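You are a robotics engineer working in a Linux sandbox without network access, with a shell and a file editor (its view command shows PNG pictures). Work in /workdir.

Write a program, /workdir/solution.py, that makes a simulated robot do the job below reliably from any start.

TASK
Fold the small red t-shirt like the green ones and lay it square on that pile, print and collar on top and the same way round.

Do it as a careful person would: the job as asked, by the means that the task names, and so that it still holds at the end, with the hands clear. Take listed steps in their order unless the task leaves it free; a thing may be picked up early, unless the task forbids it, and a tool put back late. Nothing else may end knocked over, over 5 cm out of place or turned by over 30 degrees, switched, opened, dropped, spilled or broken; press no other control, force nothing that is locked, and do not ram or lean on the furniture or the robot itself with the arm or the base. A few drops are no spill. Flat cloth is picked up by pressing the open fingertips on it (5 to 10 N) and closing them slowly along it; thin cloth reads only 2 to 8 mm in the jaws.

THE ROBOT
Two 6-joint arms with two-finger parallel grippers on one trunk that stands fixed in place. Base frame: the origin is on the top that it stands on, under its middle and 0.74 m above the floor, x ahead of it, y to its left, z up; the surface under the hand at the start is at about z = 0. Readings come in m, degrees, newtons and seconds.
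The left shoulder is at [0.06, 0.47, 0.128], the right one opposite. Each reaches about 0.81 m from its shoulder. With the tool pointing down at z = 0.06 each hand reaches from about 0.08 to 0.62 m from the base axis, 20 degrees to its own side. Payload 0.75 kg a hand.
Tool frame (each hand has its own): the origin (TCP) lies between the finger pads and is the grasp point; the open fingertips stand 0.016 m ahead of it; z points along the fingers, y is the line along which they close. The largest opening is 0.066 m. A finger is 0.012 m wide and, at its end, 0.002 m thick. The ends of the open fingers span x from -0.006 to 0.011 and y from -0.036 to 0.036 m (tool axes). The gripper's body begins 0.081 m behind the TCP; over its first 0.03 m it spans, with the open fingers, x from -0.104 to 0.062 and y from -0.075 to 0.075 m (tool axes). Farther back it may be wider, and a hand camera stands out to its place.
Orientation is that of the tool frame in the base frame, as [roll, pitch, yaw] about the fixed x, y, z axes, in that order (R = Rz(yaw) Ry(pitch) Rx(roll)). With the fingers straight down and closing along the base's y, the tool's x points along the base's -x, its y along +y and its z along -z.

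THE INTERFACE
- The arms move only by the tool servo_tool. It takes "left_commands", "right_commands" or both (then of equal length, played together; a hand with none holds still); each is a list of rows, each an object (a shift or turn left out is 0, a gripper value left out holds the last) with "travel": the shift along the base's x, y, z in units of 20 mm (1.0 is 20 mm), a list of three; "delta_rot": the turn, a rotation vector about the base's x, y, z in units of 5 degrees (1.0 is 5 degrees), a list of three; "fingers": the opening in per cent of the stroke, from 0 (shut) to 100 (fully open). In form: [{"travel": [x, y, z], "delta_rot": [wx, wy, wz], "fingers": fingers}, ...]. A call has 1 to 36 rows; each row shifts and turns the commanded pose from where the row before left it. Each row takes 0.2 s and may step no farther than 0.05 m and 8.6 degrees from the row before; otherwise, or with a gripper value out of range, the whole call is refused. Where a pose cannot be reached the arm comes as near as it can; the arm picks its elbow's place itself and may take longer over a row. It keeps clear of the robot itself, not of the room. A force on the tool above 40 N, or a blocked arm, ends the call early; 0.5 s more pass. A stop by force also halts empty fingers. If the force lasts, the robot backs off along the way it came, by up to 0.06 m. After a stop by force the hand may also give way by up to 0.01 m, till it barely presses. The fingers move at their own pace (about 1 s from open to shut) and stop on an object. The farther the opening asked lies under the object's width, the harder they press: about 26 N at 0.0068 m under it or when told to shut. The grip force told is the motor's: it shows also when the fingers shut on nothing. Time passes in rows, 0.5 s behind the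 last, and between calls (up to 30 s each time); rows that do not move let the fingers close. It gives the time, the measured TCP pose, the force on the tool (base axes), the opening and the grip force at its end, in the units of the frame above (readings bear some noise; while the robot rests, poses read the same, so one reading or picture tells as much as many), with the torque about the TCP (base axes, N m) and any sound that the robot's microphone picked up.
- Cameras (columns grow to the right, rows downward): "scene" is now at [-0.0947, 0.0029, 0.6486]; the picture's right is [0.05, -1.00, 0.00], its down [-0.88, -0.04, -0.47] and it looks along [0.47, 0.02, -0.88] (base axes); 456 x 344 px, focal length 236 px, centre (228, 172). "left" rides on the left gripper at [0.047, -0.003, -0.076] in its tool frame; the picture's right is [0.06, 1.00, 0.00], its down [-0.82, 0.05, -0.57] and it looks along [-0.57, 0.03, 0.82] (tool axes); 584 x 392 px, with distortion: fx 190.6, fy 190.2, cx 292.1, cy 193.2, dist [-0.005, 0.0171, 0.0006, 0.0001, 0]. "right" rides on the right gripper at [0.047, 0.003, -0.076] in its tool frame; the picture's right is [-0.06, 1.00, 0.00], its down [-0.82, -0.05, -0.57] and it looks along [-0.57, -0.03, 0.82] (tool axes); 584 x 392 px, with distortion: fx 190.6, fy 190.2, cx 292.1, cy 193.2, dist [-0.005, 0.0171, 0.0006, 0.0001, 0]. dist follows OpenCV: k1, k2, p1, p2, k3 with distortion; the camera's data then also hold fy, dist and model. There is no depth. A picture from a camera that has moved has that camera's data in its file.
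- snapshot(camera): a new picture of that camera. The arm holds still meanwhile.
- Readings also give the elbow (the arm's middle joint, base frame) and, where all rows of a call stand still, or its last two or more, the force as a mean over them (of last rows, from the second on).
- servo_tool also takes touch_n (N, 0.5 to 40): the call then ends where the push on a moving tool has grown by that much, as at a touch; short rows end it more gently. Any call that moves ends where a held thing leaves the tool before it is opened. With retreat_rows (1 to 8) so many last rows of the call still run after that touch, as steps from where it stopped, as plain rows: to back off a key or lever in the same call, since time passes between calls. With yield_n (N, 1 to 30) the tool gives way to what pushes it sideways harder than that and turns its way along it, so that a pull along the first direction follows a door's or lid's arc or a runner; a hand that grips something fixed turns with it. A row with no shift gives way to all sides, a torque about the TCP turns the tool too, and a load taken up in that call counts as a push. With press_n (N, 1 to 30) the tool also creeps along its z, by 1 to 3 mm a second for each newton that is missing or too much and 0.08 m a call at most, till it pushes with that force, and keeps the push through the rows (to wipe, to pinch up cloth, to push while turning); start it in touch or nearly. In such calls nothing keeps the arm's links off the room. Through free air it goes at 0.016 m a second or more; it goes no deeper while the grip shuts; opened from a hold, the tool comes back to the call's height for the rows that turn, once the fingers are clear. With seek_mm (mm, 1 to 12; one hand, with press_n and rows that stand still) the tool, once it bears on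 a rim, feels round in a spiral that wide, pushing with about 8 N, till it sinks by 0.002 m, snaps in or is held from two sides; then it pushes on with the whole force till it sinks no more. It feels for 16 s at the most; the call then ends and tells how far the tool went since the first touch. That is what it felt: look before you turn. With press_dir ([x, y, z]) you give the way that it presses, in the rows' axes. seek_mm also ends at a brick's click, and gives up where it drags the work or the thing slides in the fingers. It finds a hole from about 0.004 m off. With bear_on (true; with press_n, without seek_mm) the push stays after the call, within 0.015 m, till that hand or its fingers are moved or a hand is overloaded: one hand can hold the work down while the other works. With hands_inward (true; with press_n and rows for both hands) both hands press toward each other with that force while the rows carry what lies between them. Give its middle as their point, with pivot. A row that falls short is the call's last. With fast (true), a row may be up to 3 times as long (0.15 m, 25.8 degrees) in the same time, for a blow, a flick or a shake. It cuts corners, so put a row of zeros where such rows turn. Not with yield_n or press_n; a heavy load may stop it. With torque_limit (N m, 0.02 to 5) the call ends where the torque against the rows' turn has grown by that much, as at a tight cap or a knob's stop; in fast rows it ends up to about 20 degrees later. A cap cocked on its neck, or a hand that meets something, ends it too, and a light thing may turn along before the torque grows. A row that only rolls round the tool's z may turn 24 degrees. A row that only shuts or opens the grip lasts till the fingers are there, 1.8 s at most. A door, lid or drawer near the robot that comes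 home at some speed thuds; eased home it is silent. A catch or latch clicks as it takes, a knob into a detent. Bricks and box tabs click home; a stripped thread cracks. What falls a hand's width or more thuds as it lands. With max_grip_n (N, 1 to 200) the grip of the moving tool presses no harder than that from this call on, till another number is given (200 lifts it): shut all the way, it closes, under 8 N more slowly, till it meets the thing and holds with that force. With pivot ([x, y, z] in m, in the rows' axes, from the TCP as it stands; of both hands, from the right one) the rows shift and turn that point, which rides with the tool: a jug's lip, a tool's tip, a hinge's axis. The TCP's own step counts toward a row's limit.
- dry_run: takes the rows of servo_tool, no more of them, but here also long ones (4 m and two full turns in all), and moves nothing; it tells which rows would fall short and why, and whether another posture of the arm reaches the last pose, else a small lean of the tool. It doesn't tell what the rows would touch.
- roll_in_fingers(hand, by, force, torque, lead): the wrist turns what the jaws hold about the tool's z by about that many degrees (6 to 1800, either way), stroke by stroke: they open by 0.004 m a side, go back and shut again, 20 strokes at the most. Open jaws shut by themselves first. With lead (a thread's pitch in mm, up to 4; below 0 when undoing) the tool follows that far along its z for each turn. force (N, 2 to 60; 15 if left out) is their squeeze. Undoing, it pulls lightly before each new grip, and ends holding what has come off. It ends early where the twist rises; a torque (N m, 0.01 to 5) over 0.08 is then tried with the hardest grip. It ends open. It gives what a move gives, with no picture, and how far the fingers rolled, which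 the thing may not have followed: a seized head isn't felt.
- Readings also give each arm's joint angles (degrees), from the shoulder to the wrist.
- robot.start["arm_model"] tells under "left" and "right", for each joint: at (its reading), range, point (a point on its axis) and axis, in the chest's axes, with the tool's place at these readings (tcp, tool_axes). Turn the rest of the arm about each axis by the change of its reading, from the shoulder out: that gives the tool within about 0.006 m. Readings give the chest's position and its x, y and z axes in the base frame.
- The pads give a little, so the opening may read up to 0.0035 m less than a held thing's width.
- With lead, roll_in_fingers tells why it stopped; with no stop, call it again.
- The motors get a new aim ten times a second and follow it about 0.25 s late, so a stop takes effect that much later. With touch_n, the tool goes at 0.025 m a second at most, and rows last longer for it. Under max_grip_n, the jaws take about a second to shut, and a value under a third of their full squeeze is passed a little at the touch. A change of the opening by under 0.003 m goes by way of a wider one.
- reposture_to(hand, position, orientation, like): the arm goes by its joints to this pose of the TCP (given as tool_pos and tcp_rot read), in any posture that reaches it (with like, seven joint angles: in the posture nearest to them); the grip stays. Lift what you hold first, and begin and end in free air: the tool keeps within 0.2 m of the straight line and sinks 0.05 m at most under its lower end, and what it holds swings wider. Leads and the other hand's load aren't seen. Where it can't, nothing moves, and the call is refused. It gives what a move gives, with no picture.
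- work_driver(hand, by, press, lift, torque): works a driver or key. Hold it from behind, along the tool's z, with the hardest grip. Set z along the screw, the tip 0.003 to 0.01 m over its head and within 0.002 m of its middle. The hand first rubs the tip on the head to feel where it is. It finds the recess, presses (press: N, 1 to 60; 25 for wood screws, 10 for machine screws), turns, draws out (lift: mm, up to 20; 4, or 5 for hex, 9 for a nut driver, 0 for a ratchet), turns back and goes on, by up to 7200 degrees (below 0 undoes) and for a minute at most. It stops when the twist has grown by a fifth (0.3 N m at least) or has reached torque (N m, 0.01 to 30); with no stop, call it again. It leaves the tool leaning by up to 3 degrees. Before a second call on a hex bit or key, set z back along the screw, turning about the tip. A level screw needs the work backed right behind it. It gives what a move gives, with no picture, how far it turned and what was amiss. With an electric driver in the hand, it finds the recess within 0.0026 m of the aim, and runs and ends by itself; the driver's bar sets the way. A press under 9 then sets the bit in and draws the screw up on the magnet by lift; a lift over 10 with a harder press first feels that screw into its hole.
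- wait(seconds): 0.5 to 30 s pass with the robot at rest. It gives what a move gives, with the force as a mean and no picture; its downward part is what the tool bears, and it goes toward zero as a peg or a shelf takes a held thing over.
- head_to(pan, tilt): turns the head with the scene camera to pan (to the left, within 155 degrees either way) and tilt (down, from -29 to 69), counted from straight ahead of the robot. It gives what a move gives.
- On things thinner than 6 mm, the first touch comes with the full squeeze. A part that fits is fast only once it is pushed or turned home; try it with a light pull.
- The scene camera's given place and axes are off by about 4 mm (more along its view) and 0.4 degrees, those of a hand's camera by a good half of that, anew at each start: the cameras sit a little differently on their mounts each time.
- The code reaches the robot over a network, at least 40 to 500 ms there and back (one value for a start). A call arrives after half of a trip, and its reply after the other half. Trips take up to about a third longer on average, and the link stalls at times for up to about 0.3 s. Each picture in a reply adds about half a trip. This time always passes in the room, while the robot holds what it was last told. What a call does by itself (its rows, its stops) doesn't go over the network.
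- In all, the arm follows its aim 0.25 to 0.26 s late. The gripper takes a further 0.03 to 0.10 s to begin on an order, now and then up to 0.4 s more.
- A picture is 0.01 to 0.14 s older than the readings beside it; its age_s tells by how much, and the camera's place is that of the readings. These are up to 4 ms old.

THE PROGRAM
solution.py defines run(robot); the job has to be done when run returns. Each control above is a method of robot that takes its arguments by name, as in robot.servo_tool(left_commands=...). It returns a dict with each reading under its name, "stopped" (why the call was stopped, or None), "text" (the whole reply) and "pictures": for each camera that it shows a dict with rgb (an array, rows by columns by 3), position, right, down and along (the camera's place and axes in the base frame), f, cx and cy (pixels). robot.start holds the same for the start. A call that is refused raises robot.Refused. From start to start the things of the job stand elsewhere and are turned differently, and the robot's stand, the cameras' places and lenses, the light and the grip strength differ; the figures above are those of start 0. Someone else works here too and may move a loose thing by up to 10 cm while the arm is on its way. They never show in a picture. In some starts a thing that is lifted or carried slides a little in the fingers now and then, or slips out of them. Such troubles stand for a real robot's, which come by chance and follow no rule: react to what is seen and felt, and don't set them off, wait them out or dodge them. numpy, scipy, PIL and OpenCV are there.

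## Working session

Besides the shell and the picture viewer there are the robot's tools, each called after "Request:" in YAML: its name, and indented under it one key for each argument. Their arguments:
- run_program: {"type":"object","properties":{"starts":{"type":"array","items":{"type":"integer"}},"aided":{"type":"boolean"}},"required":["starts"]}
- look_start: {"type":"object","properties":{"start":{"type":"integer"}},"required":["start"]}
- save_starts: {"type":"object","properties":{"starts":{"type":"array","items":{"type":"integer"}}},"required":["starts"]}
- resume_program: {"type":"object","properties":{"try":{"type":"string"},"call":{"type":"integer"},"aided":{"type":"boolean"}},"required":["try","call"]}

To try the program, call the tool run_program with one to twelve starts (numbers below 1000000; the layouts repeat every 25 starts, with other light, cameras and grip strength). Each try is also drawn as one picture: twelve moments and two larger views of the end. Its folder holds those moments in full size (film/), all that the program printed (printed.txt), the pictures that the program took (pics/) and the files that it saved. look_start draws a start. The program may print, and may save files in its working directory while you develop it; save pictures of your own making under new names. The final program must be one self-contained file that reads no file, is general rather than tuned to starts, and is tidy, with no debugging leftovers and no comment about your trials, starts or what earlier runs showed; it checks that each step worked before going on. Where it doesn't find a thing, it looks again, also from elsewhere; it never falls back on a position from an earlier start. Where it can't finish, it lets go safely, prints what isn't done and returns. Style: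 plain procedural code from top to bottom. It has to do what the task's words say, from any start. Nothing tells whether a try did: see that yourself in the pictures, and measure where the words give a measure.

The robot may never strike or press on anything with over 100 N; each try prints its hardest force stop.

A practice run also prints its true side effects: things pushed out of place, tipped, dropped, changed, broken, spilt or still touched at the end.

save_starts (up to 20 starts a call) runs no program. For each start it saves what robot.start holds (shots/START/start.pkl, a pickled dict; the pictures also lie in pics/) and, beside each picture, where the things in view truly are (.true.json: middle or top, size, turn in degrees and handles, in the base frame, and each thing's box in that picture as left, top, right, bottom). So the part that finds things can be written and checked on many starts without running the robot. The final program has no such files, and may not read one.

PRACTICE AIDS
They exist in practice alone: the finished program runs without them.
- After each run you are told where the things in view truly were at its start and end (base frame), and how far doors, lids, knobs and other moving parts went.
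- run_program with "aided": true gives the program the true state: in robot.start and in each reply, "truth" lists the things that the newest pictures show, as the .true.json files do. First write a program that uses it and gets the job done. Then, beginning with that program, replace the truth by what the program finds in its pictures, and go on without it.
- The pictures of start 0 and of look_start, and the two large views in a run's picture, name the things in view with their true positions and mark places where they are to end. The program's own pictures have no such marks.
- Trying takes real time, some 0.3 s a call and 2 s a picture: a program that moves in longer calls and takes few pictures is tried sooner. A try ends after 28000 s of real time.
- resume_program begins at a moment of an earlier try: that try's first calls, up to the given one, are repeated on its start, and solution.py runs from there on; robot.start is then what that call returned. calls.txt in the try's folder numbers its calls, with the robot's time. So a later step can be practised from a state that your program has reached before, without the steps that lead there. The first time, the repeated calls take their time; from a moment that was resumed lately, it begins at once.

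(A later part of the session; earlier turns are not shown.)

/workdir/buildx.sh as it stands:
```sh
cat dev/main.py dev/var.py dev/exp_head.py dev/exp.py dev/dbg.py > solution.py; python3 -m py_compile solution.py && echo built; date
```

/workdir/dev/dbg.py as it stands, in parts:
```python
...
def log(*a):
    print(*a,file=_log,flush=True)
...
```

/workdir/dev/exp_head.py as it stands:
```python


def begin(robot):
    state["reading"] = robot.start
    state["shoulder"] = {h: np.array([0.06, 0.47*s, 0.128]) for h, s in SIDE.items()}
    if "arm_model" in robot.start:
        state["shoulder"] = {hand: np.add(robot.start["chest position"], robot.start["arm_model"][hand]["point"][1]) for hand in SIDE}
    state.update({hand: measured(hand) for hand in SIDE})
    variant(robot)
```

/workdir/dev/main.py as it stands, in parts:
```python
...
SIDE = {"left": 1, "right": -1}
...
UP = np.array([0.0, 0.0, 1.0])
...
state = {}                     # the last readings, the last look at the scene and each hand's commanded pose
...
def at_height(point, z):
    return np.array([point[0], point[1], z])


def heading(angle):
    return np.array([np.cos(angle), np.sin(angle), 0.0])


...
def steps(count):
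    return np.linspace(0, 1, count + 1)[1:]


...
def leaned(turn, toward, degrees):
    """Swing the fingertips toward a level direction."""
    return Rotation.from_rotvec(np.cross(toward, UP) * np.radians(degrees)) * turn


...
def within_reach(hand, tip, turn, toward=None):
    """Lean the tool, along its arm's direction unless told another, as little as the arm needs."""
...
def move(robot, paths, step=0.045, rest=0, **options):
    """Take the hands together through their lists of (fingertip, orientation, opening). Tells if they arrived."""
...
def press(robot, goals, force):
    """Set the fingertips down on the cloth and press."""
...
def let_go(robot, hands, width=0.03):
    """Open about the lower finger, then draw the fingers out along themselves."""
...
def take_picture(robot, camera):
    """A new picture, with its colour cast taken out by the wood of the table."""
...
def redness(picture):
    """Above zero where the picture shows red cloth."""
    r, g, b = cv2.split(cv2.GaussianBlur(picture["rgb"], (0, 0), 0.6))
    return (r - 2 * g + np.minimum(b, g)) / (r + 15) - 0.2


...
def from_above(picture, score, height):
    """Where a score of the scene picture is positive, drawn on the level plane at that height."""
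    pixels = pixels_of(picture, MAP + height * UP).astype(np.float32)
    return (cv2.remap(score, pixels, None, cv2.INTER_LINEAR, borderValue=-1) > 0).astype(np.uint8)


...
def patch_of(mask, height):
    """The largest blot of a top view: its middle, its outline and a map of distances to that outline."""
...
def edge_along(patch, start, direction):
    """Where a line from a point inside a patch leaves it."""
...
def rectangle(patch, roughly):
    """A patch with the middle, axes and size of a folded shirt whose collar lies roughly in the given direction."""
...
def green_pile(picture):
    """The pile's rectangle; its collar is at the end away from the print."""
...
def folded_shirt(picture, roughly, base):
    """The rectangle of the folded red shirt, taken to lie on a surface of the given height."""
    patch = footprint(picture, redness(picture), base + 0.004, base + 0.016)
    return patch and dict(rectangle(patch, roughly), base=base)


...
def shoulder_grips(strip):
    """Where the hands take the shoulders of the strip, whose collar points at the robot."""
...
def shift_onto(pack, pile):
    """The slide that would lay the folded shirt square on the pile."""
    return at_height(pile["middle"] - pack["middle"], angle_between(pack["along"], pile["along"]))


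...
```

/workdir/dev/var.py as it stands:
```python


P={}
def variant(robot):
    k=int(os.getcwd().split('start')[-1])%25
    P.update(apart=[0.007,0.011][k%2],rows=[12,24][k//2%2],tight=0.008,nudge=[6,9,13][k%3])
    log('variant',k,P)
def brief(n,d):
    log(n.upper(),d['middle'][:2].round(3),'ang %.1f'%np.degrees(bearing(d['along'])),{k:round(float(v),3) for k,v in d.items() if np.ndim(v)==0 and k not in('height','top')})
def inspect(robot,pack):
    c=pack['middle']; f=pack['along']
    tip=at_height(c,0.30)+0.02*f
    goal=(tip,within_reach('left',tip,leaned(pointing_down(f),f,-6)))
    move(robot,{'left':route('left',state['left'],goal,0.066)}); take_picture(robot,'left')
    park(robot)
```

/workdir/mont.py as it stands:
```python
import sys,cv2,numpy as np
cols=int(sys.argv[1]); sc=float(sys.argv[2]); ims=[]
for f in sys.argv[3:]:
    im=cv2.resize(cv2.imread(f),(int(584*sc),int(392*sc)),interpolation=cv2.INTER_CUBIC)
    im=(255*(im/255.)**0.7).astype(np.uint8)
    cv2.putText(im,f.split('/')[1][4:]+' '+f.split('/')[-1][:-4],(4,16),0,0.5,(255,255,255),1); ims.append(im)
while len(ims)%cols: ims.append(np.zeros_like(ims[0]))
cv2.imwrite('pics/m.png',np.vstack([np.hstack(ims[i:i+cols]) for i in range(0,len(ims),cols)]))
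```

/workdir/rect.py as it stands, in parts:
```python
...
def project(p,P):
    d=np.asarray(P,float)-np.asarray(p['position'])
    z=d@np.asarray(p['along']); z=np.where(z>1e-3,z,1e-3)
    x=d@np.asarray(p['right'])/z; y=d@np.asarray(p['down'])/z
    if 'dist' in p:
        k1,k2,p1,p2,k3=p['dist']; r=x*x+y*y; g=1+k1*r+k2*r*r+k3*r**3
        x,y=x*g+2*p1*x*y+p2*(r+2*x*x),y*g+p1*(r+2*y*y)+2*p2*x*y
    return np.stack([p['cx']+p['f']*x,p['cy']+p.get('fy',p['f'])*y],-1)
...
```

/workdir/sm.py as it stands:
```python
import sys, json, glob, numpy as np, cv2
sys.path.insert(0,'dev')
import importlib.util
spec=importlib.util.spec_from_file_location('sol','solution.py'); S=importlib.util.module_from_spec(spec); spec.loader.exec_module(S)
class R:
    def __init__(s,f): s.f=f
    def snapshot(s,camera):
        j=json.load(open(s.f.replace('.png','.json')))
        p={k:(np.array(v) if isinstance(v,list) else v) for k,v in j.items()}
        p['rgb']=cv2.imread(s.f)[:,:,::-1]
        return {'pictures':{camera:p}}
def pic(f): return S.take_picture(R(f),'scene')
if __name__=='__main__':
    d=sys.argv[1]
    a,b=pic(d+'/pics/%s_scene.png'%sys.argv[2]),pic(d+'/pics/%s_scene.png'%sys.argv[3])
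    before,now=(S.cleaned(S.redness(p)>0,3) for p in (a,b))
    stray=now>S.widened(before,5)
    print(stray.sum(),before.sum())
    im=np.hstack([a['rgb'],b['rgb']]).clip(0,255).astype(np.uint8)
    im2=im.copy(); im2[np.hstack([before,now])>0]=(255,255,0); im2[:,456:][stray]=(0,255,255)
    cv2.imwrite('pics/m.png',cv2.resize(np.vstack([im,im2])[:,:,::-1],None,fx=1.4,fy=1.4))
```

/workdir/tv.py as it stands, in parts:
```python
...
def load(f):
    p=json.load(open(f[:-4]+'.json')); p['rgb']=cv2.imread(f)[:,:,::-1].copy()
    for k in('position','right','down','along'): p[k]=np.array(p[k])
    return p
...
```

```bash
cd /workdir && d=$(ls -d runs/*_start18 | tail -1); cat $d/log.txt; python3 mont.py 3 0.8 $(ls $d/pics/*left.png | tail -9)
```

```text
/workdir/runs/035_start18
variant 18 {'apart': 0.007, 'rows': 24, 'tight': 0.008, 'nudge': 6}
[0.58042024 0.10711581 0.05562947] [[ 0.15 -0.98  0.1 ]
 [-0.85 -0.18 -0.5 ]
 [ 0.51 -0.01 -0.86]] [ 0.5869213  -0.12892584  0.05956066] [[ 0.12  0.99  0.07]
 [ 0.86 -0.14  0.49]
 [ 0.49  0.   -0.87]]
#1 servo_tool t=124.8 real=24 | l n=1 tip [581  86  40] lag [-4  2 15] F [-6.8, 2.9, -0.3] w 29.6
#2 snapshot t=None real=26 left
#3 servo_tool t=126.3 real=35 | r n=4 tip [531  45  70] lag [-9  1 12] F [-6.4, -4.9, 0.3] w 20.3
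#4 servo_tool t=127.7 real=43 | r n=4 tip [538  45  33] lag [-2  0 18] F [0.6, 1.0, 1.2] w 20.3
#5 servo_tool t=128.4 real=50 | r n=1 tip [539  45  28] lag [-1  1 18] F [1.2, 1.1, 1.7] w 20.3
#6 servo_tool t=129.2 real=57 | r n=1 tip [539  45  24] lag [-1  1 18] F [0.4, 0.1, 2.6] w 20.3
#7 servo_tool t=129.9 real=62 | r n=1 tip [539  46  20] lag [-1  1 20] F [0.6, 0.9, 3.5] w 20.3
#8 servo_tool t=130.7 real=68 | r n=1 tip [540  46  19] lag [ 0  1 24] F [0.3, 0.1, 5.3] w 20.3
#9 servo_tool t=131.5 real=77 | r n=1 tip [540  47  18] lag [ 0  2 28] F [-4.3, -4.5, 7.7] w 20.3
#10 servo_tool t=132.2 real=88 | r n=1 tip [542  48  18] lag [ 2  3 33] F [-0.3, -1.4, 9.9] w 20.3
#11 servo_tool t=133.0 real=98 | r n=1 tip [543  49  18] lag [ 3  4 37] F [1.2, 0.0, 13.0] w 20.2
#12 servo_tool t=133.8 real=113 | r n=1 tip [544  50  18] lag [ 4  5 42] F [-2.4, -1.8, 14.3] w 20.2
#13 snapshot t=None real=115 left
#14 servo_tool t=134.7 real=130 | l n=1 tip [591  97  40] lag [-2  2 15] F [-7.0, 4.7, 0.1] w 29.6
#15 snapshot t=None real=133 left
#16 servo_tool t=135.5 real=148 | l n=1 tip [598 104  40] lag [-3  0 15] F [-8.7, 3.4, 0.1] w 29.8
#17 snapshot t=None real=150 left
#18 servo_tool t=136.4 real=173 | l n=1 tip [603 109  39] lag [-6 -5 14] F [-8.0, 2.8, -0.1] w 29.8
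#19 snapshot t=None real=175 left
#20 servo_tool t=137.6 real=188 | l n=1 tip [608 112  40] lag [ -9 -13  15] F [-4.4, -0.3, -0.2] w 30.1
#21 snapshot t=None real=190 left
#22 servo_tool t=138.4 real=196 | l n=1 tip [611 114  41] lag [-14 -20  16] F [-4.1, -2.9, 0.3] w 30.2
#23 snapshot t=None real=197 left
#24 servo_tool t=139.3 real=204 | l n=1 tip [614 117  39] lag [-19 -28  14] F [-10.8, -0.2, -0.9] w 30.6
#25 snapshot t=None real=206 left
#26 servo_tool t=140.3 real=213 | r n=2 tip [532  38  44] lag [ -8  -7 -44] F [-2.5, -1.7, -1.6] w 20.3
#27 snapshot t=None real=215 left
```

View /workdir/pics/m.png

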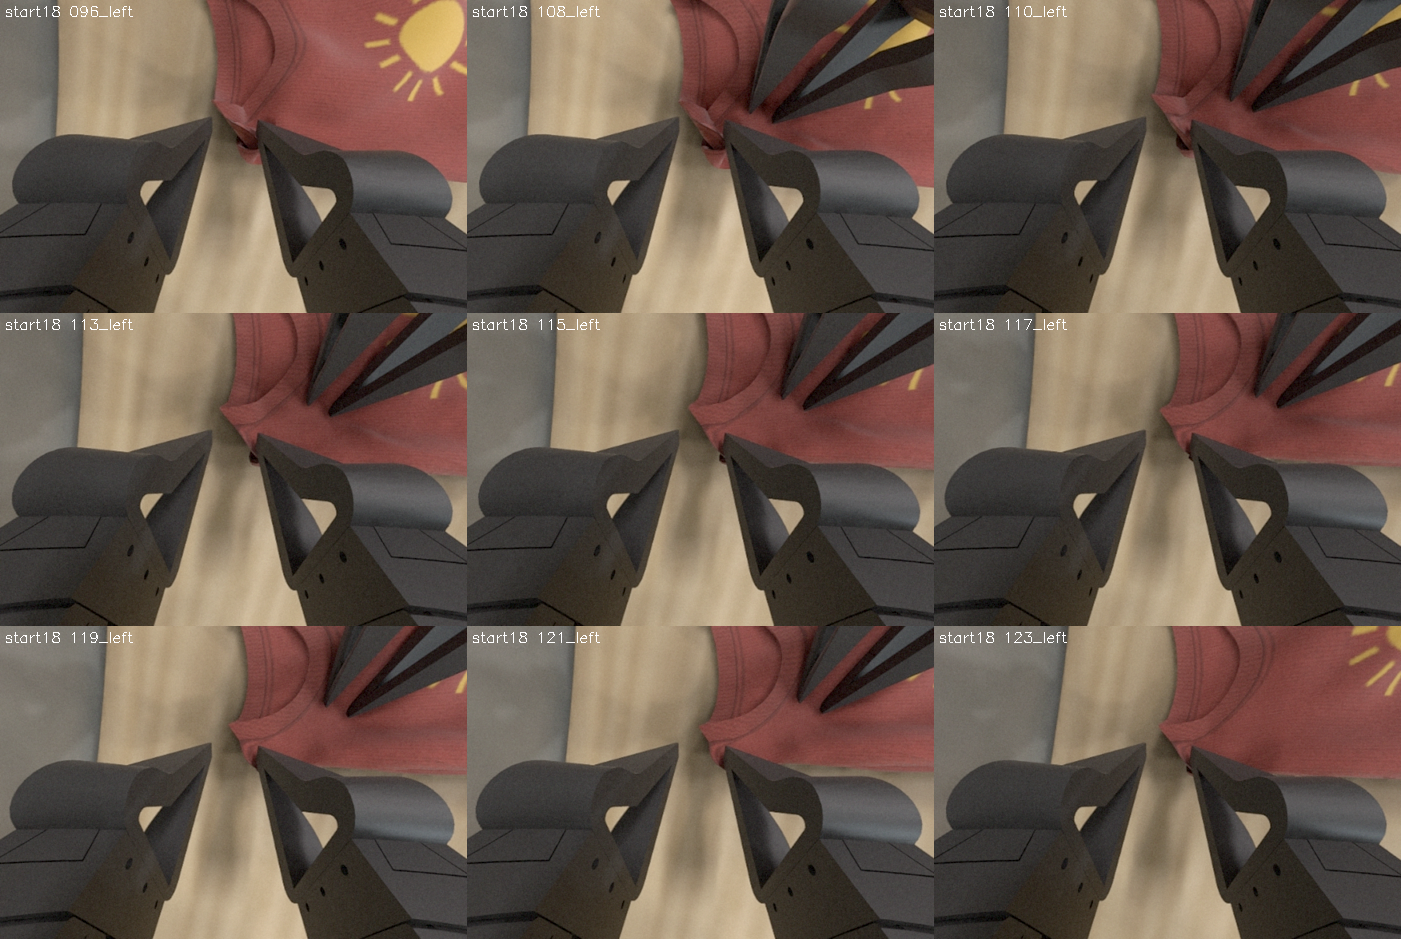

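```bash
cd /workdir && cat > dev/exp.py <<'EOF'
def run(robot):
    begin(robot)
    tip, turn = state["left"]
    low = tip + 0.045 * turn.apply(UP)
    low[2] = 0.02
    move(robot, {"left": [(low, turn, 0.03)]})
    spot = at_height(low, 0.008) + np.array([-0.035, -0.035, 0])
    t = within_reach("right", spot, state["right"][1])
    move(robot, {"right": [(spot + 0.05 * UP, t, 0.02)]})
    press(robot, {"right": (spot, t)}, 20)
    def pull(d=0.085):
        up = low - d * turn.apply(UP)
        move(robot, {"left": [(up, within_reach("left", up, turn), None)]}, step=0.015)
        robot.snapshot(camera="left")
    pull(0.1)
    # press the stuck tip on the table beside the pack
    beside = at_height(low, 0) + np.array([0.015, 0.012, 0])
    lean = leaned(turn, heading(0), 8)
    press(robot, {"left": (beside, within_reach("left", beside, lean))}, 20)
    robot.snapshot(camera="left")
    pull()
    press(robot, {"left": (beside, within_reach("left", beside, lean))}, 12)
    p, r = state["left"]
    move(robot, {"left": [(p + np.array([0.0, 0.03, 0]), r, None)]}, step=0.008)
    robot.snapshot(camera="left")
    pull()
    for a in (0.9, -0.9, 1.6, -1.6):
        up = low - 0.06 * turn.apply(UP)
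        r = turn * Rotation.from_rotvec([0, 0, a])
        up = up + turn.apply([0, 0.015, 0]) - r.apply([0, 0.015, 0])
        move(robot, {"left": [(up, within_reach("left", up, r), None)]})
        robot.snapshot(camera="left")
EOF
sh buildx.sh
```

```text
built
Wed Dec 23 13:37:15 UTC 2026
```

Request:
resume_program:
  try: "033_start18"
  call: 73

```text
start 18: the program ran to its end; ended at 173 s after 46 calls; force stops 0; side effects: child shirt is still touched; picture: runs/036_start18/film.png
truly, at the start (base frame, m): small red t-shirt middle [0.44, -0.052, 0.002], its own corners (two of the hem, then the upper outer ends) [[0.253, -0.267, 0.002], [0.177, 0.058, 0.002], [0.494, 0.22, 0.003], [0.609, -0.271, 0.003]], the middle of its top edge [0.637, -0.005, 0.002], 100% lying open; folded green t-shirt middle [0.348, 0.438, 0.031], turned -93.0 degrees; folded green t-shirt middle [0.358, 0.437, 0.01], turned -96.0 degrees
truly, at the end (base frame, m): small red t-shirt middle [0.497, 0.012, 0.012], its own corners (two of the hem, then the upper outer ends) [[0.573, 0.048, 0.01], [0.591, -0.039, 0.009], [0.526, 0.048, 0.008], [0.521, -0.023, 0.005]], the middle of its top edge [0.58, 0.048, 0.039], 27% lying open; folded green t-shirt middle [0.348, 0.438, 0.031], turned -93.0 degrees; folded green t-shirt middle [0.358, 0.437, 0.01], turned -96.0 degrees
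```

```bash
cd /workdir && d=$(ls -d runs/*_start18 | tail -1); grep -B1 snapshot $d/log.txt | grep servo; python3 mont.py 3 0.8 $(ls $d/pics/*left.png | tail -9)
```

```text
#13 servo_tool t=136.7 real=120 | l n=7 tip [563 116  77] lag [-12 -18 -29] F [18.1, -13.6, -8.1] w 29.8
#23 servo_tool t=145.2 real=196 | l n=1 tip [607  92  11] lag [ 7 -5 44] F [-2.1, 1.2, 17.7] w 29.4
#25 servo_tool t=147.3 real=218 | l n=7 tip [564 129  45] lag [-12   2 -48] F [2.2, -1.9, -3.0] w 29.6
#35 servo_tool t=155.8 real=309 | l n=4 tip [603 108  12] lag [ -6 -17   0] F [4.7, -6.0, 10.8] w 28.8
#37 servo_tool t=157.7 real=326 | l n=6 tip [569 127  55] lag [ -7   0 -38] F [0.8, -1.2, -2.3] w 29.6
#39 servo_tool t=159.8 real=344 | l n=7 tip [571 107  59] lag [ -4   4 -19] F [-4.2, 2.8, -0.1] w 29.6
#41 servo_tool t=163.0 real=369 | l n=13 tip [565 126  32] lag [ -6   2 -34] F [7.3, -3.9, -2.1] w 29.6
#43 servo_tool t=167.5 real=404 | l n=18 tip [562 102  46] lag [ -4   3 -33] F [6.8, -2.9, -0.4] w 29.6
#45 servo_tool t=172.5 real=444 | l n=22 tip [557 127  31] lag [ -5   2 -32] F [5.0, -4.1, -1.3] w 29.6
```

View /workdir/pics/m.png

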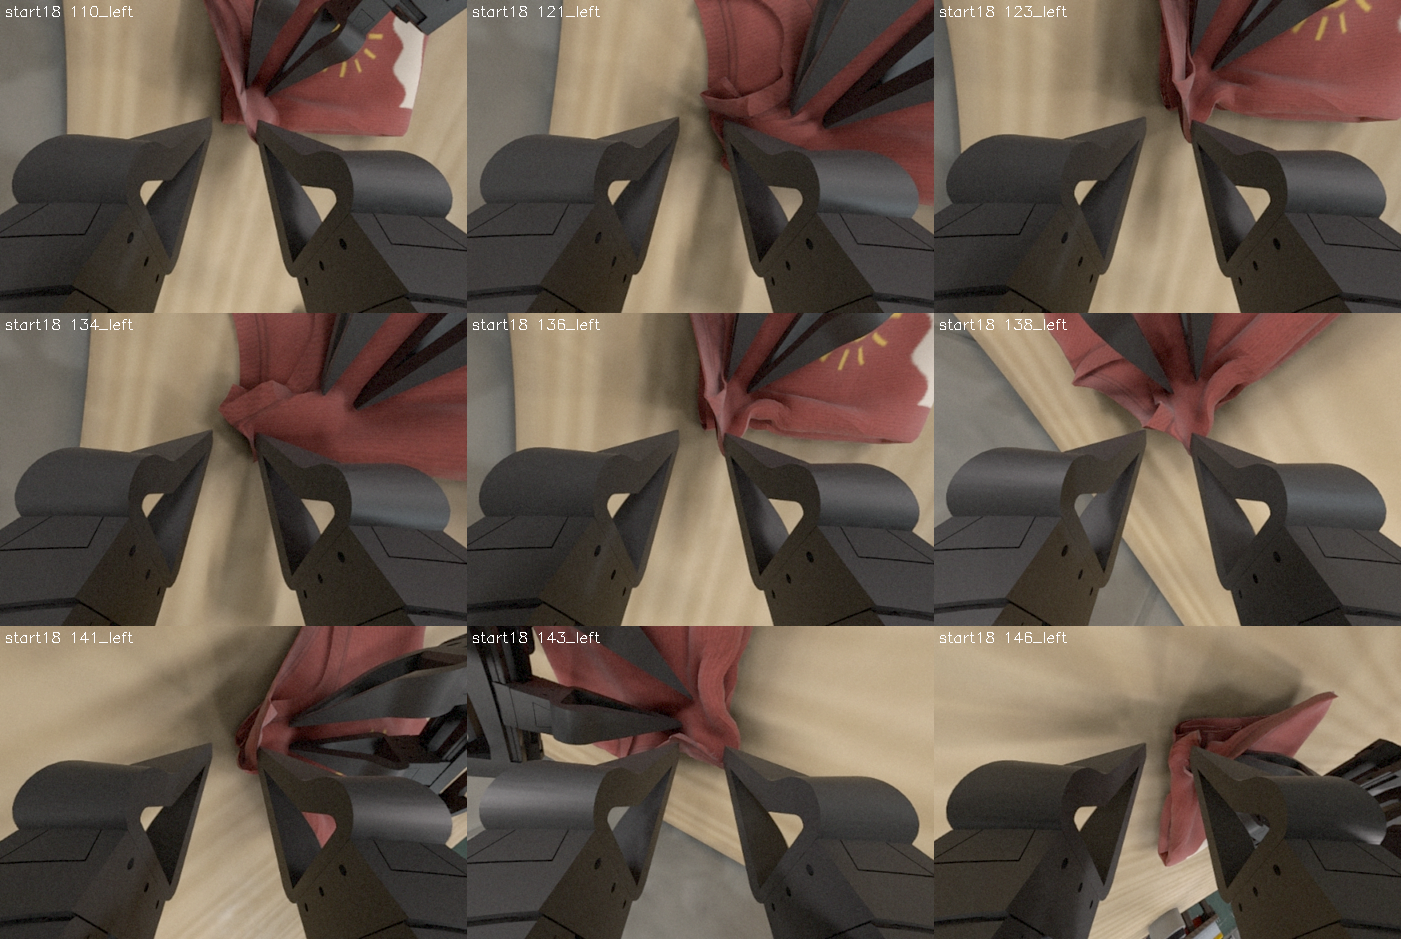

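```bash
cd /workdir && sed -n 100,120p runs/020_start126/log.txt | cut -c1-330; for s in 13 14 15 16 17 19; do grep -B3 -A1 "^7[0-3] .*snapshot" runs/033_start$s/calls.txt | tr '\n' ';' | cut -c1-200; echo; done; cat > /tmp/w.py <<'EOF'
import sys; sys.path.insert(0,'/workdir')
import os; os.system("grep -v '# DEV$' dev/main.py > solution.py")
from sm import *
p=pic('runs/033_start18/pics/074_scene.png')
patch=S.patch_of(S.from_above(p,S.redness(p),0.005),0.005)
strip=S.rectangle(patch,S.heading(np.pi))
g=S.shoulder_grips(strip)
for hand,(edge,out,facing) in g.items():
    rim=[(S.edge_along(strip, edge - 0.06 * out + aside * facing, out) - edge) @ out for aside in (-0.007, 0, 0.006)]
    print(hand,edge,out.tolist(),facing,rim,min(0.06,2*(np.ptp(rim)+0.012+0.007)))
print(strip['width'],strip['length'])
EOF
python3 /tmp/w.py; python3 mont.py 2 1.2 runs/033_start18/pics/077_left.png runs/033_start18/pics/078_right.png
```

```text
#63 servo_tool t=105.1 real=539 | l n=18 tip [176  69  72] lag [-1  0 -2] F [0.2, -2.1, 2.1] w 44.5 | r n=18 tip [176 -81  73] lag [ 0 -2 -1] F [-0.5, 0.4, 1.0] w 41.7
#64 snapshot t=None real=539 scene
shirt strays 0.0
#65 snapshot t=None real=540 left
hand_error left [ 5.3 -9.7 -7.2] [-1.2 -3.8 -2.1] 0.99
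#66 snapshot t=None real=541 right
hand_error right [ 9.6 -7.4 -2.6] [-1.  -1.2  1.1] 1.0
#67 servo_tool t=107.4 real=547 | l n=6 tip [180  76   7] lag [ 0  1 -1] F [0.4, -0.7, 2.3] w 44.5 | r n=6 tip [173 -70   7] lag [-1 -2 -2] F [0.7, 0.6, 2.5] w 41.7
#68 servo_tool t=108.2 real=555 | l n=1 tip [180  76   5] lag [0 1 1] F [-0.5, 2.9, 10.8] w 44.5 | r n=1 tip [173 -70   7] lag [-1 -1  1] F [-1.2, -3.0, 11.8] w 41.7
#69 servo_tool t=110.6 real=585 | l n=10 tip [181  72   6] lag [ 1 -3  4] F [-1.3, -0.3, 4.7] w 4.7 | r n=10 tip [175 -68   7] lag [1 1 4] F [1.0, 0.0, 5.3] w 6.2 stopped in row 7 (right hand): the held thing left the tool; the commanded pose is now the measured one
#70 servo_tool t=111.9 real=602 | l n=1 tip [181  71   6] lag [ 0 -1  2] F [-0.8, -0.2, 4.0] w 5.9 | r n=1 tip [175 -67   7] lag [0 1 2] F [0.4, 0.1, 4.9] w 5.5
#71 servo_tool t=112.7 real=611 | l n=1 tip [181  71   6] lag [ 0 -2  5] F [-1.1, 0.4, 4.7] w 5.9 | r n=1 tip [175 -66   7] lag [0 2 4] F [-0.3, -1.7, 5.3] w 5.5
#72 servo_tool t=113.5 real=621 | l n=1 tip [182  69   6] lag [ 1 -3  7] F [0.0, 0.9, 5.9] w 5.9 | r n=1 tip [175 -65   7] lag [0 3 6] F [-0.5, -0.2, 6.5] w 5.5
#73 servo_tool t=114.3 real=631 | l n=1 tip [182  69   6] lag [ 1 -3  8] F [0.5, 1.3, 7.7] w 5.9 | r n=1 tip [175 -64   7] lag [1 3 7] F [-0.3, -1.8, 7.8] w 5.5
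#74 servo_tool t=115.9 real=648 | l n=4 tip [182  69   5] lag [ 1 -4  8] F [-1.7, 4.1, 11.1] w 2.3 | r n=4 tip [176 -64   7] lag [1 3 7] F [-1.5, -3.1, 8.1] w 3.1
PINCH [2.3, 3.1] of [43, 41] 0
#75 snapshot t=None real=650 scene
track [-0.005 -0.     0.   ] [-0.012  0.001 -0.006] 94 1.0
radius 0.205
radius 0.208
#76 servo_tool t=120.1 real=703 | l n=17 tip [591  81  32] lag [-1 -1  2] F [1.6, -0.8, 3.3] w 2.3 | r n=17 tip [589 -70  30] lag [-3  3 -2] F [-2.3, -1.4, 1.7] w 2.7
67 123.3 s reposture_to;68 123.6 s snapshot;69 128.3 s servo_tool;70 128.6 s snapshot;71 129.1 s snapshot;72 129.6 s snapshot;73 131.9 s servo_tool;



67 125.4 s servo_tool;68 126.4 s servo_tool;69 134.4 s servo_tool;70 134.7 s snapshot;71 139.1 s servo_tool;



left [0.16287144 0.07185819 0.005     ] [-0.9277798961747539, 0.3731279462248344, 0.0] [ 0.37312795  0.9277799  -0.        ] [np.float64(-9.090657738082183e-18), np.float64(0.0), np.float64(-6.256812996137777e-18)] 0.03800000000000002
right [ 0.16010709 -0.08242954  0.005     ] [-0.9295441227132648, -0.3687108947796727, 0.0] [ 0.36871089 -0.92954412  0.        ] [np.float64(4.146550774528355e-18), np.float64(0.0), np.float64(-0.0009999999999999792)] 0.039999999999999966
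0.1860752351235189 0.4501021361075072
```

View /workdir/pics/m.png

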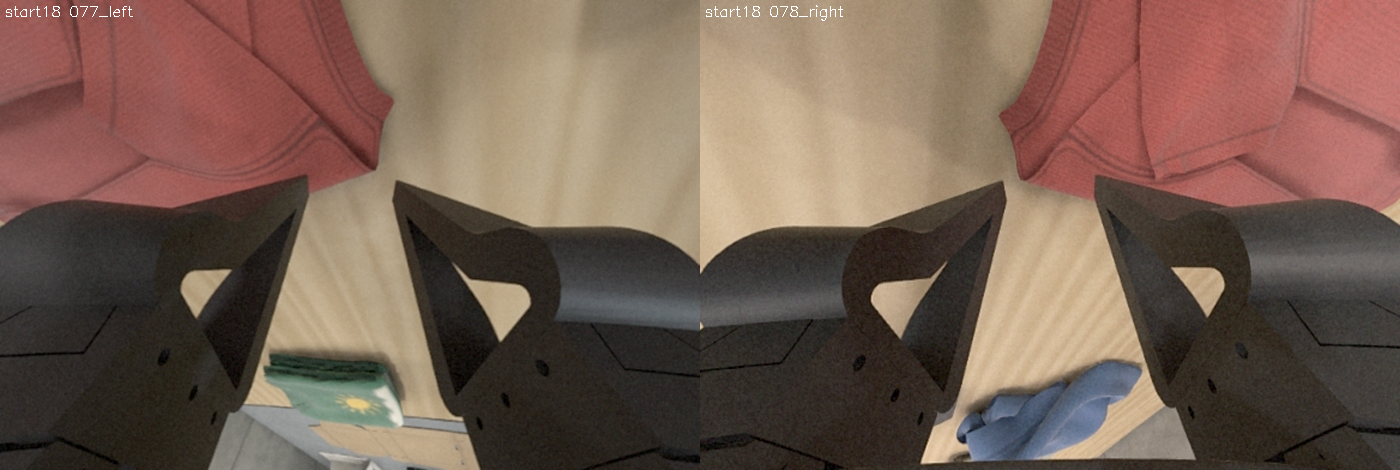

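```bash
cd /workdir && cat > dev/exp.py <<'EOF'
def run(robot):
    begin(robot)
    outs = {"left": np.array([-0.9277798961747539, 0.3731279462248344, 0.0]), "right": np.array([-0.9295441227132648, -0.3687108947796727, 0.0])}
    widths = {"left": 0.038, "right": 0.040}
    leans = (8, 3)
    log(state["reading"]["text"])
    robot.snapshot(camera="left")
    paths = {hand: [] for hand in outs}
    for hand, out in outs.items():
        sink = widths[hand] / 2 * np.radians(leans[0] - 2)
        for t in steps(8):
            tip = state[hand][0] - sink * (1 - (1 - t) ** 2) * UP
            turn = leaned(state[hand][1], out, (leans[0] - leans[1]) * min(1, 1.6 * t))
            paths[hand].append((tip, turn, (1 - t) * widths[hand]))
    for a, b in ((0, 3), (3, 4), (4, 5), (5, 6), (6, 7), (7, 8)):
        move(robot, {h: p[a:b] for h, p in paths.items()})
        log(state["reading"]["left_finger_force"])
        robot.snapshot(camera="left")
    move(robot,{h:[(state[h][0]+0.03*UP,state[h][1],None)] for h in SIDE})
    robot.snapshot(camera="left")
    let_go(robot, SIDE)
    robot.snapshot(camera="left")
EOF
sh buildx.sh; cat > crop.py <<'EOF'
import sys,cv2,numpy as np
cols=int(sys.argv[1]); ims=[]
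for f in sys.argv[2:]:
    im=cv2.resize(cv2.imread(f)[85:235,192:392],None,fx=2.3,fy=2.3,interpolation=cv2.INTER_CUBIC)
    im=(255*(im/255.)**0.6).astype(np.uint8)
    cv2.putText(im,f.split('/')[1][4:]+' '+f.split('/')[-1][:-4],(4,16),0,0.5,(255,255,255),1); ims.append(im)
while len(ims)%cols: ims.append(np.zeros_like(ims[0]))
cv2.imwrite('pics/m.png',np.vstack([np.hstack(ims[i:i+cols]) for i in range(0,len(ims),cols)]))
EOF
```

```text
built
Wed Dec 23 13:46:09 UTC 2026
```

Request:
resume_program:
  try: "033_start18"
  call: 69

```text
start 18: the program ran to its end; ended at 122 s after 17 calls; force stops 0; side effects: none; picture: runs/037_start18/film.png
truly, at the start (base frame, m): small red t-shirt middle [0.44, -0.052, 0.002], its own corners (two of the hem, then the upper outer ends) [[0.253, -0.267, 0.002], [0.177, 0.058, 0.002], [0.494, 0.22, 0.003], [0.609, -0.271, 0.003]], the middle of its top edge [0.637, -0.005, 0.002], 100% lying open; folded green t-shirt middle [0.348, 0.438, 0.031], turned -93.0 degrees; folded green t-shirt middle [0.358, 0.437, 0.01], turned -96.0 degrees
truly, at the end (base frame, m): small red t-shirt middle [0.345, -0.003, 0.006], its own corners (two of the hem, then the upper outer ends) [[0.556, 0.016, 0.009], [0.566, -0.053, 0.014], [0.237, 0.044, 0.012], [0.234, -0.049, 0.017]], the middle of its top edge [0.147, -0.001, 0.002], 53% lying open; folded green t-shirt middle [0.348, 0.438, 0.031], turned -93.0 degrees; folded green t-shirt middle [0.358, 0.437, 0.01], turned -96.0 degrees
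truly, parts that move: brown sample box right back ear turns from 90 (shut) to 0 (open) degrees: 0 at the start, 0 to 0 on the way, 0 at the end; brown sample box right lid wing turns from 90 (shut) to 0 (open) degrees: 0 at the start, 0 to 0 on the way, 0 at the end; brown sample box right side turns from 90 (shut) to 0 (open) degrees: 0 at the start, 0 to 0 on the way, 0 at the end
```

```bash
cd /workdir && d=$(ls -d runs/*_start18 | tail -1); grep -v snapshot $d/log.txt | cut -c1-260; python3 crop.py 3 $(ls $d/pics/*left.png | tail -9)
```

```text
/workdir/runs/037_start18
variant 18 {'apart': 0.007, 'rows': 24, 'tight': 0.008, 'nudge': 6}
clock: 109.8
left_tool_pos: [0.1653, 0.0726, 0.0204]
left_tcp_rot: [-174.0, -1.0, -112.7]
left_contact_force: [-0.3, 1.9, 13.7]
left_moment: [0.21, 0.28, -0.09]
left_width: 0.0382
left_finger_force: 0.9
left_joint angles: [77.3, 18.6, 0.0, 107.0, -5.6, 50.2, 148.0]
left_elbow: [0.0939, 0.322, 0.3931]
right_tool_pos: [0.1656, -0.0889, 0.0215]
right_tcp_rot: [176.7, -0.3, 112.0]
right_contact_force: [-1.7, -1.4, 10.8]
right_moment: [-0.16, 0.25, 0.07]
right_width: 0.0405
right_finger_force: 0.4
right_joint angles: [75.8, 17.1, 0.0, 108.9, -3.1, 51.8, 145.6]
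right_elbow: [0.0958, -0.3289, 0.3968]
left joints allow a turn about the tool's z of: [320.0, -20.0]
chest position: [0.0, 0.0001, 0.1282]
chest axes: [[1.0, 0.0, 0.0001], [0.0, 1.0, 0.0], [-0.0001, 0.0, 1.0]]
head pan, tilt: [12.0, 55.0]
#2 servo_tool t=111.6 real=332 | l n=3 tip [165  71   4] lag [-2 -1  0] F [-1.8, 4.6, 9.9] w 23.4 | r n=3 tip [164 -87   5] lag [-3  1  1] F [-2.8, -3.0, 9.6] w 23.4
0.0
#4 servo_tool t=113.1 real=343 | l n=1 tip [167  71   4] lag [ 0 -1  1] F [-1.7, 3.6, 10.3] w 19.0 | r n=1 tip [166 -87   6] lag [0 2 2] F [-1.5, -2.2, 9.2] w 22.6
0.1
#6 servo_tool t=114.4 real=354 | l n=1 tip [168  71   5] lag [ 1 -1  2] F [-1.0, 3.3, 11.7] w 14.6 | r n=1 tip [169 -86   6] lag [2 2 3] F [-0.3, 0.3, 10.5] w 14.1
0.1
#8 servo_tool t=116.2 real=369 | l n=1 tip [169  70   5] lag [ 3 -2  2] F [0.7, 0.1, 9.3] w 7.4 | r n=1 tip [169 -86   6] lag [3 2 3] F [-0.9, -1.6, 10.3] w 9.6
4.0
#10 servo_tool t=117.3 real=381 | l n=1 tip [169  70   5] lag [ 2 -2  2] F [-1.4, 1.4, 4.7] w 5.0 | r n=1 tip [170 -86   7] lag [3 2 3] F [0.3, -0.1, 5.7] w 5.8 stopped in row 1 (left hand): the held thing left the tool; the commanded pose is now the measured 
0.6
#12 servo_tool t=118.6 real=396 | l n=1 tip [168  71   6] lag [ 2 -1  3] F [-0.2, -0.3, 2.3] w 2.7 | r n=1 tip [170 -86   7] lag [3 2 3] F [0.9, 0.8, 4.1] w 3.0
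20.7
#14 servo_tool t=119.5 real=404 | l n=1 tip [166  76  24] lag [ 0  4 -9] F [0.7, -1.1, -2.6] w 2.6 | r n=1 tip [167 -92  25] lag [ 0 -3 -8] F [0.9, 0.6, -2.6] w 3.0
#16 servo_tool t=121.9 real=417 | l n=7 tip [166  76  83] lag [ 0  3 -9] F [0.4, -0.7, -1.7] w 29.6 | r n=7 tip [168 -89  86] lag [-1 -1 -8] F [1.0, 0.6, -2.2] w 30.1
```

View /workdir/pics/m.png

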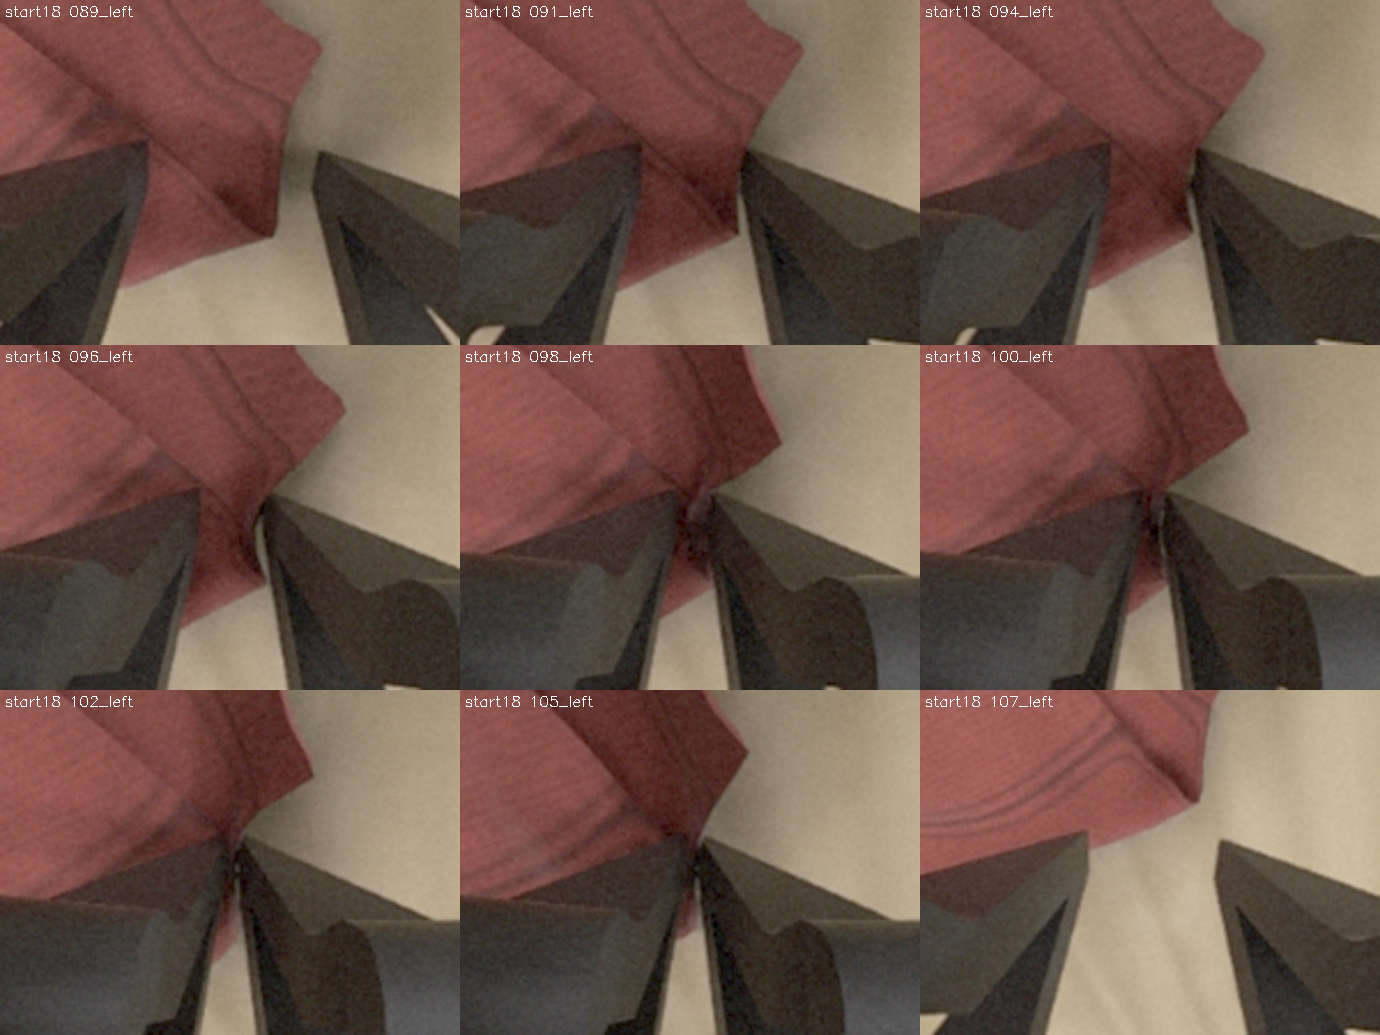

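```bash
cd /workdir && cat > dev/exp.py <<'EOF'
def run(robot):
    begin(robot)
    robot.snapshot(camera="right")
    move(robot,{h:[(state[h][0]+0.004*UP,state[h][1],0.015),(state[h][0]+0.008*UP,state[h][1],0.03)] for h in SIDE})
    robot.snapshot(camera="right")
    move(robot,{h:[(state[h][0]+0.04*UP,state[h][1],None)] for h in SIDE})
    robot.snapshot(camera="right")
EOF
sh buildx.sh
```

```text
built
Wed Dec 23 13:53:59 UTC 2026
```

Request:
resume_program:
  try: "020_start126"
  call: 73

```text
start 126: the program ran to its end; ended at 117 s after 5 calls; force stops 0; side effects: child shirt is still touched; picture: runs/038_start126/film.png
truly, at the start (base frame, m): small red t-shirt middle [0.382, -0.046, 0.002], its own corners (two of the hem, then the upper outer ends) [[0.13, -0.18, 0.002], [0.175, 0.15, 0.002], [0.529, 0.189, 0.003], [0.462, -0.311, 0.003]], the middle of its top edge [0.583, -0.073, 0.002], 100% lying open; blue work shorts middle [0.325, -0.528, 0.027], its own corners (two of the hem, then the upper outer ends) [[0.363, -0.485, 0.002], [0.236, -0.49, 0.001], [0.296, -0.487, 0.013], [0.325, -0.439, 0.001]], the middle of its top edge [0.184, -0.504, 0.034], 24% lying open; folded green t-shirt middle [0.314, 0.426, 0.031], turned -99.0 degrees; folded green t-shirt middle [0.324, 0.423, 0.01], turned -102.0 degrees
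truly, at the end (base frame, m): small red t-shirt middle [0.354, 0.0, 0.008], its own corners (two of the hem, then the upper outer ends) [[0.576, 0.053, 0.01], [0.568, -0.01, 0.013], [0.244, 0.055, 0.017], [0.249, -0.036, 0.018]], the middle of its top edge [0.157, -0.008, 0.011], 52% lying open; folded green t-shirt middle [0.314, 0.426, 0.031], turned -99.0 degrees; folded green t-shirt middle [0.324, 0.423, 0.01], turned -102.0 degrees
truly, parts that move: brown sample box right back ear turns from 90 (shut) to 0 (open) degrees: 0 at the start, 0 to 0 on the way, 0 at the end; brown sample box right lid wing turns from 90 (shut) to 0 (open) degrees: 0 at the start, 0 to 0 on the way, 0 at the end; brown sample box right side turns from 90 (shut) to 0 (open) degrees: 0 at the start, 0 to 0 on the way, 0 at the end
```

```bash
cd /workdir; d=$(ls -d runs/*_start126 | tail -1); grep -v snapshot $d/log.txt | cut -c1-260; python3 crop.py 3 $(ls $d/pics/*right.png | tail -3) $(ls runs/023_start126/pics/*right.png | head -3)
```

```text
/workdir/runs/038_start126
variant 1 {'apart': 0.011, 'rows': 12, 'tight': 0.008, 'nudge': 9}
#2 servo_tool t=115.5 real=378 | l n=2 tip [180  71   5] lag [-1  2 -9] F [0.2, -0.8, 2.3] w 30.4 | r n=2 tip [175 -67   7] lag [-1 -3 -8] F [-0.7, -2.5, -0.8] w 29.3
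#4 servo_tool t=116.4 real=384 | l n=1 tip [179  76  36] lag [ -2   7 -18] F [0.5, 0.5, -2.0] w 30.4 | r n=1 tip [175 -69  37] lag [ -1  -5 -18] F [0.1, 0.0, -2.0] w 29.6
```

View /workdir/pics/m.png

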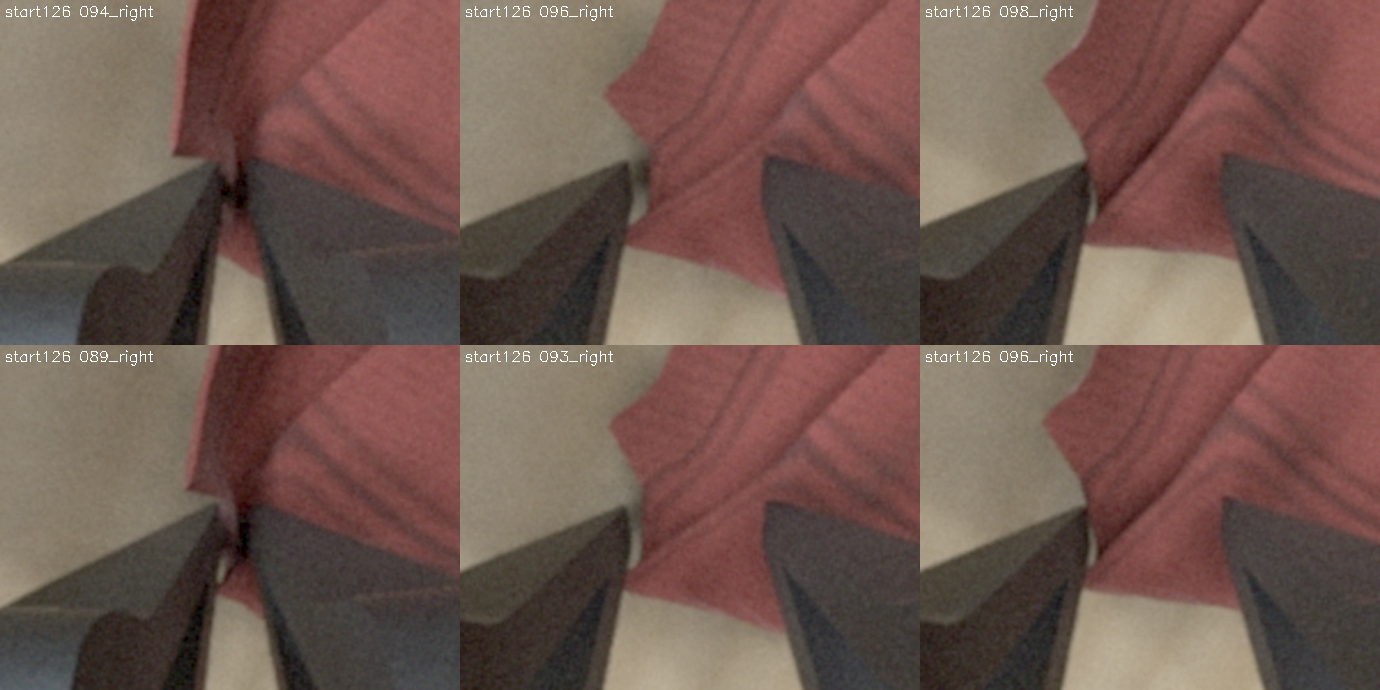

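```bash
cd /workdir && cat > uv.py <<'EOF'
import sys,glob,json,numpy as np,cv2,rect,re,os
# end views of runs made with the final build
src=''.join(l for l in open('dev/main.py') if not l.rstrip().endswith('# DEV'))
import types; S=types.ModuleType('S'); exec(src,S.__dict__)
class R:
    def __init__(s,f): s.f=f
    def snapshot(s,camera):
        j=json.load(open(s.f.replace('.png','.json')))
        p={k:(np.array(v) if isinstance(v,list) else v) for k,v in j.items()}
        p['rgb']=cv2.imread(s.f)[:,:,::-1]
        return {'pictures':{camera:p}}
def pic(f): return S.take_picture(R(f),'scene')
if __name__=='__main__':
    cols=int(sys.argv[1]); ims=[]
    for d in sorted(glob.glob('runs/%s_start*'%sys.argv[2]),key=lambda d:int(d.split('start')[1])):
        fs=sorted(glob.glob(d+'/pics/*_scene.png'))
        pile=next(g for g in (S.green_pile(pic(f)) for f in fs[1:]) if g)
        p=pic(fs[-1]); pack=S.folded_shirt(p,pile['along'],S.PILE_TOP)
        sh=S.shift_onto(pack,pile)
        print(d[5:],'along %d across %d ang %.1f | L %d/%d W %d/%d'%(-1000*sh@pile['along'],-1000*sh@pile['across'],-np.degrees(sh[2]),1000*pack['length'],1000*pile['length'],1000*pack['width'],1000*pile['width']),open(d+'/printed.txt').read().strip())
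        u=np.linspace(0.175,-0.175,350); V,U=np.meshgrid(u[10:-10],u)
        P=pile['middle']+U[...,None]*pile['along']+V[...,None]*pile['across']; P[...,2]=0.05
        uv=rect.project(p,P).astype(np.float32)
        im=cv2.remap(p['rgb'],uv[...,0],uv[...,1],cv2.INTER_CUBIC).clip(0,255)
        im=(255*(im/im.max())**0.75).astype(np.uint8)[:,:,::-1].copy()
        cv2.rectangle(im,(165-95,175-115),(165+95,175+115),(255,255,255),1)
        cv2.putText(im,d.split('start')[1],(4,16),0,0.6,(255,255,255),2); ims.append(im)
    while len(ims)%cols: ims.append(np.zeros_like(ims[0]))
    cv2.imwrite('pics/m.png',np.vstack([np.hstack(ims[i:i+cols]) for i in range(0,len(ims),cols)]))
EOF
python3 uv.py 4 033
```

```text
033_start13 along 8 across 3 ang 0.9 | L 214/212 W 196/177 The shirt lies folded on the pile.
033_start14 along 3 across 2 ang 1.1 | L 217/212 W 203/178 The shirt lies folded on the pile.
033_start15 along 0 across 1 ang 0.6 | L 215/208 W 192/176 The shirt lies folded on the pile.
033_start16 along 0 across 0 ang -1.1 | L 207/209 W 195/175 The shirt lies folded on the pile.
033_start17 along 197 across -327 ang 21.6 | L 193/211 W 172/181 Not done: laying it on the pile (the folded shirt does not come onto the pile).
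033_start18 along 84 across -127 ang -98.9 | L 338/212 W 163/179 Not done: laying it on the pile (the folded shirt does not come onto the pile).
033_start19 along -2 across -5 ang -1.8 | L 216/208 W 200/177 The shirt lies folded on the pile.
033_start20 along -2 across -3 ang -4.7 | L 224/212 W 177/176 The shirt lies folded on the pile.
033_start21 along 0 across 0 ang -1.9 | L 213/208 W 195/175 The shirt lies folded on the pile.
033_start22 along 0 across -4 ang -1.2 | L 217/212 W 203/177 The shirt lies folded on the pile.
033_start23 along 1 across 1 ang -2.2 | L 226/216 W 200/178 The shirt lies folded on the pile.
033_start24 along -5 across -5 ang -3.6 | L 230/215 W 210/181 The shirt lies folded on the pile.
```

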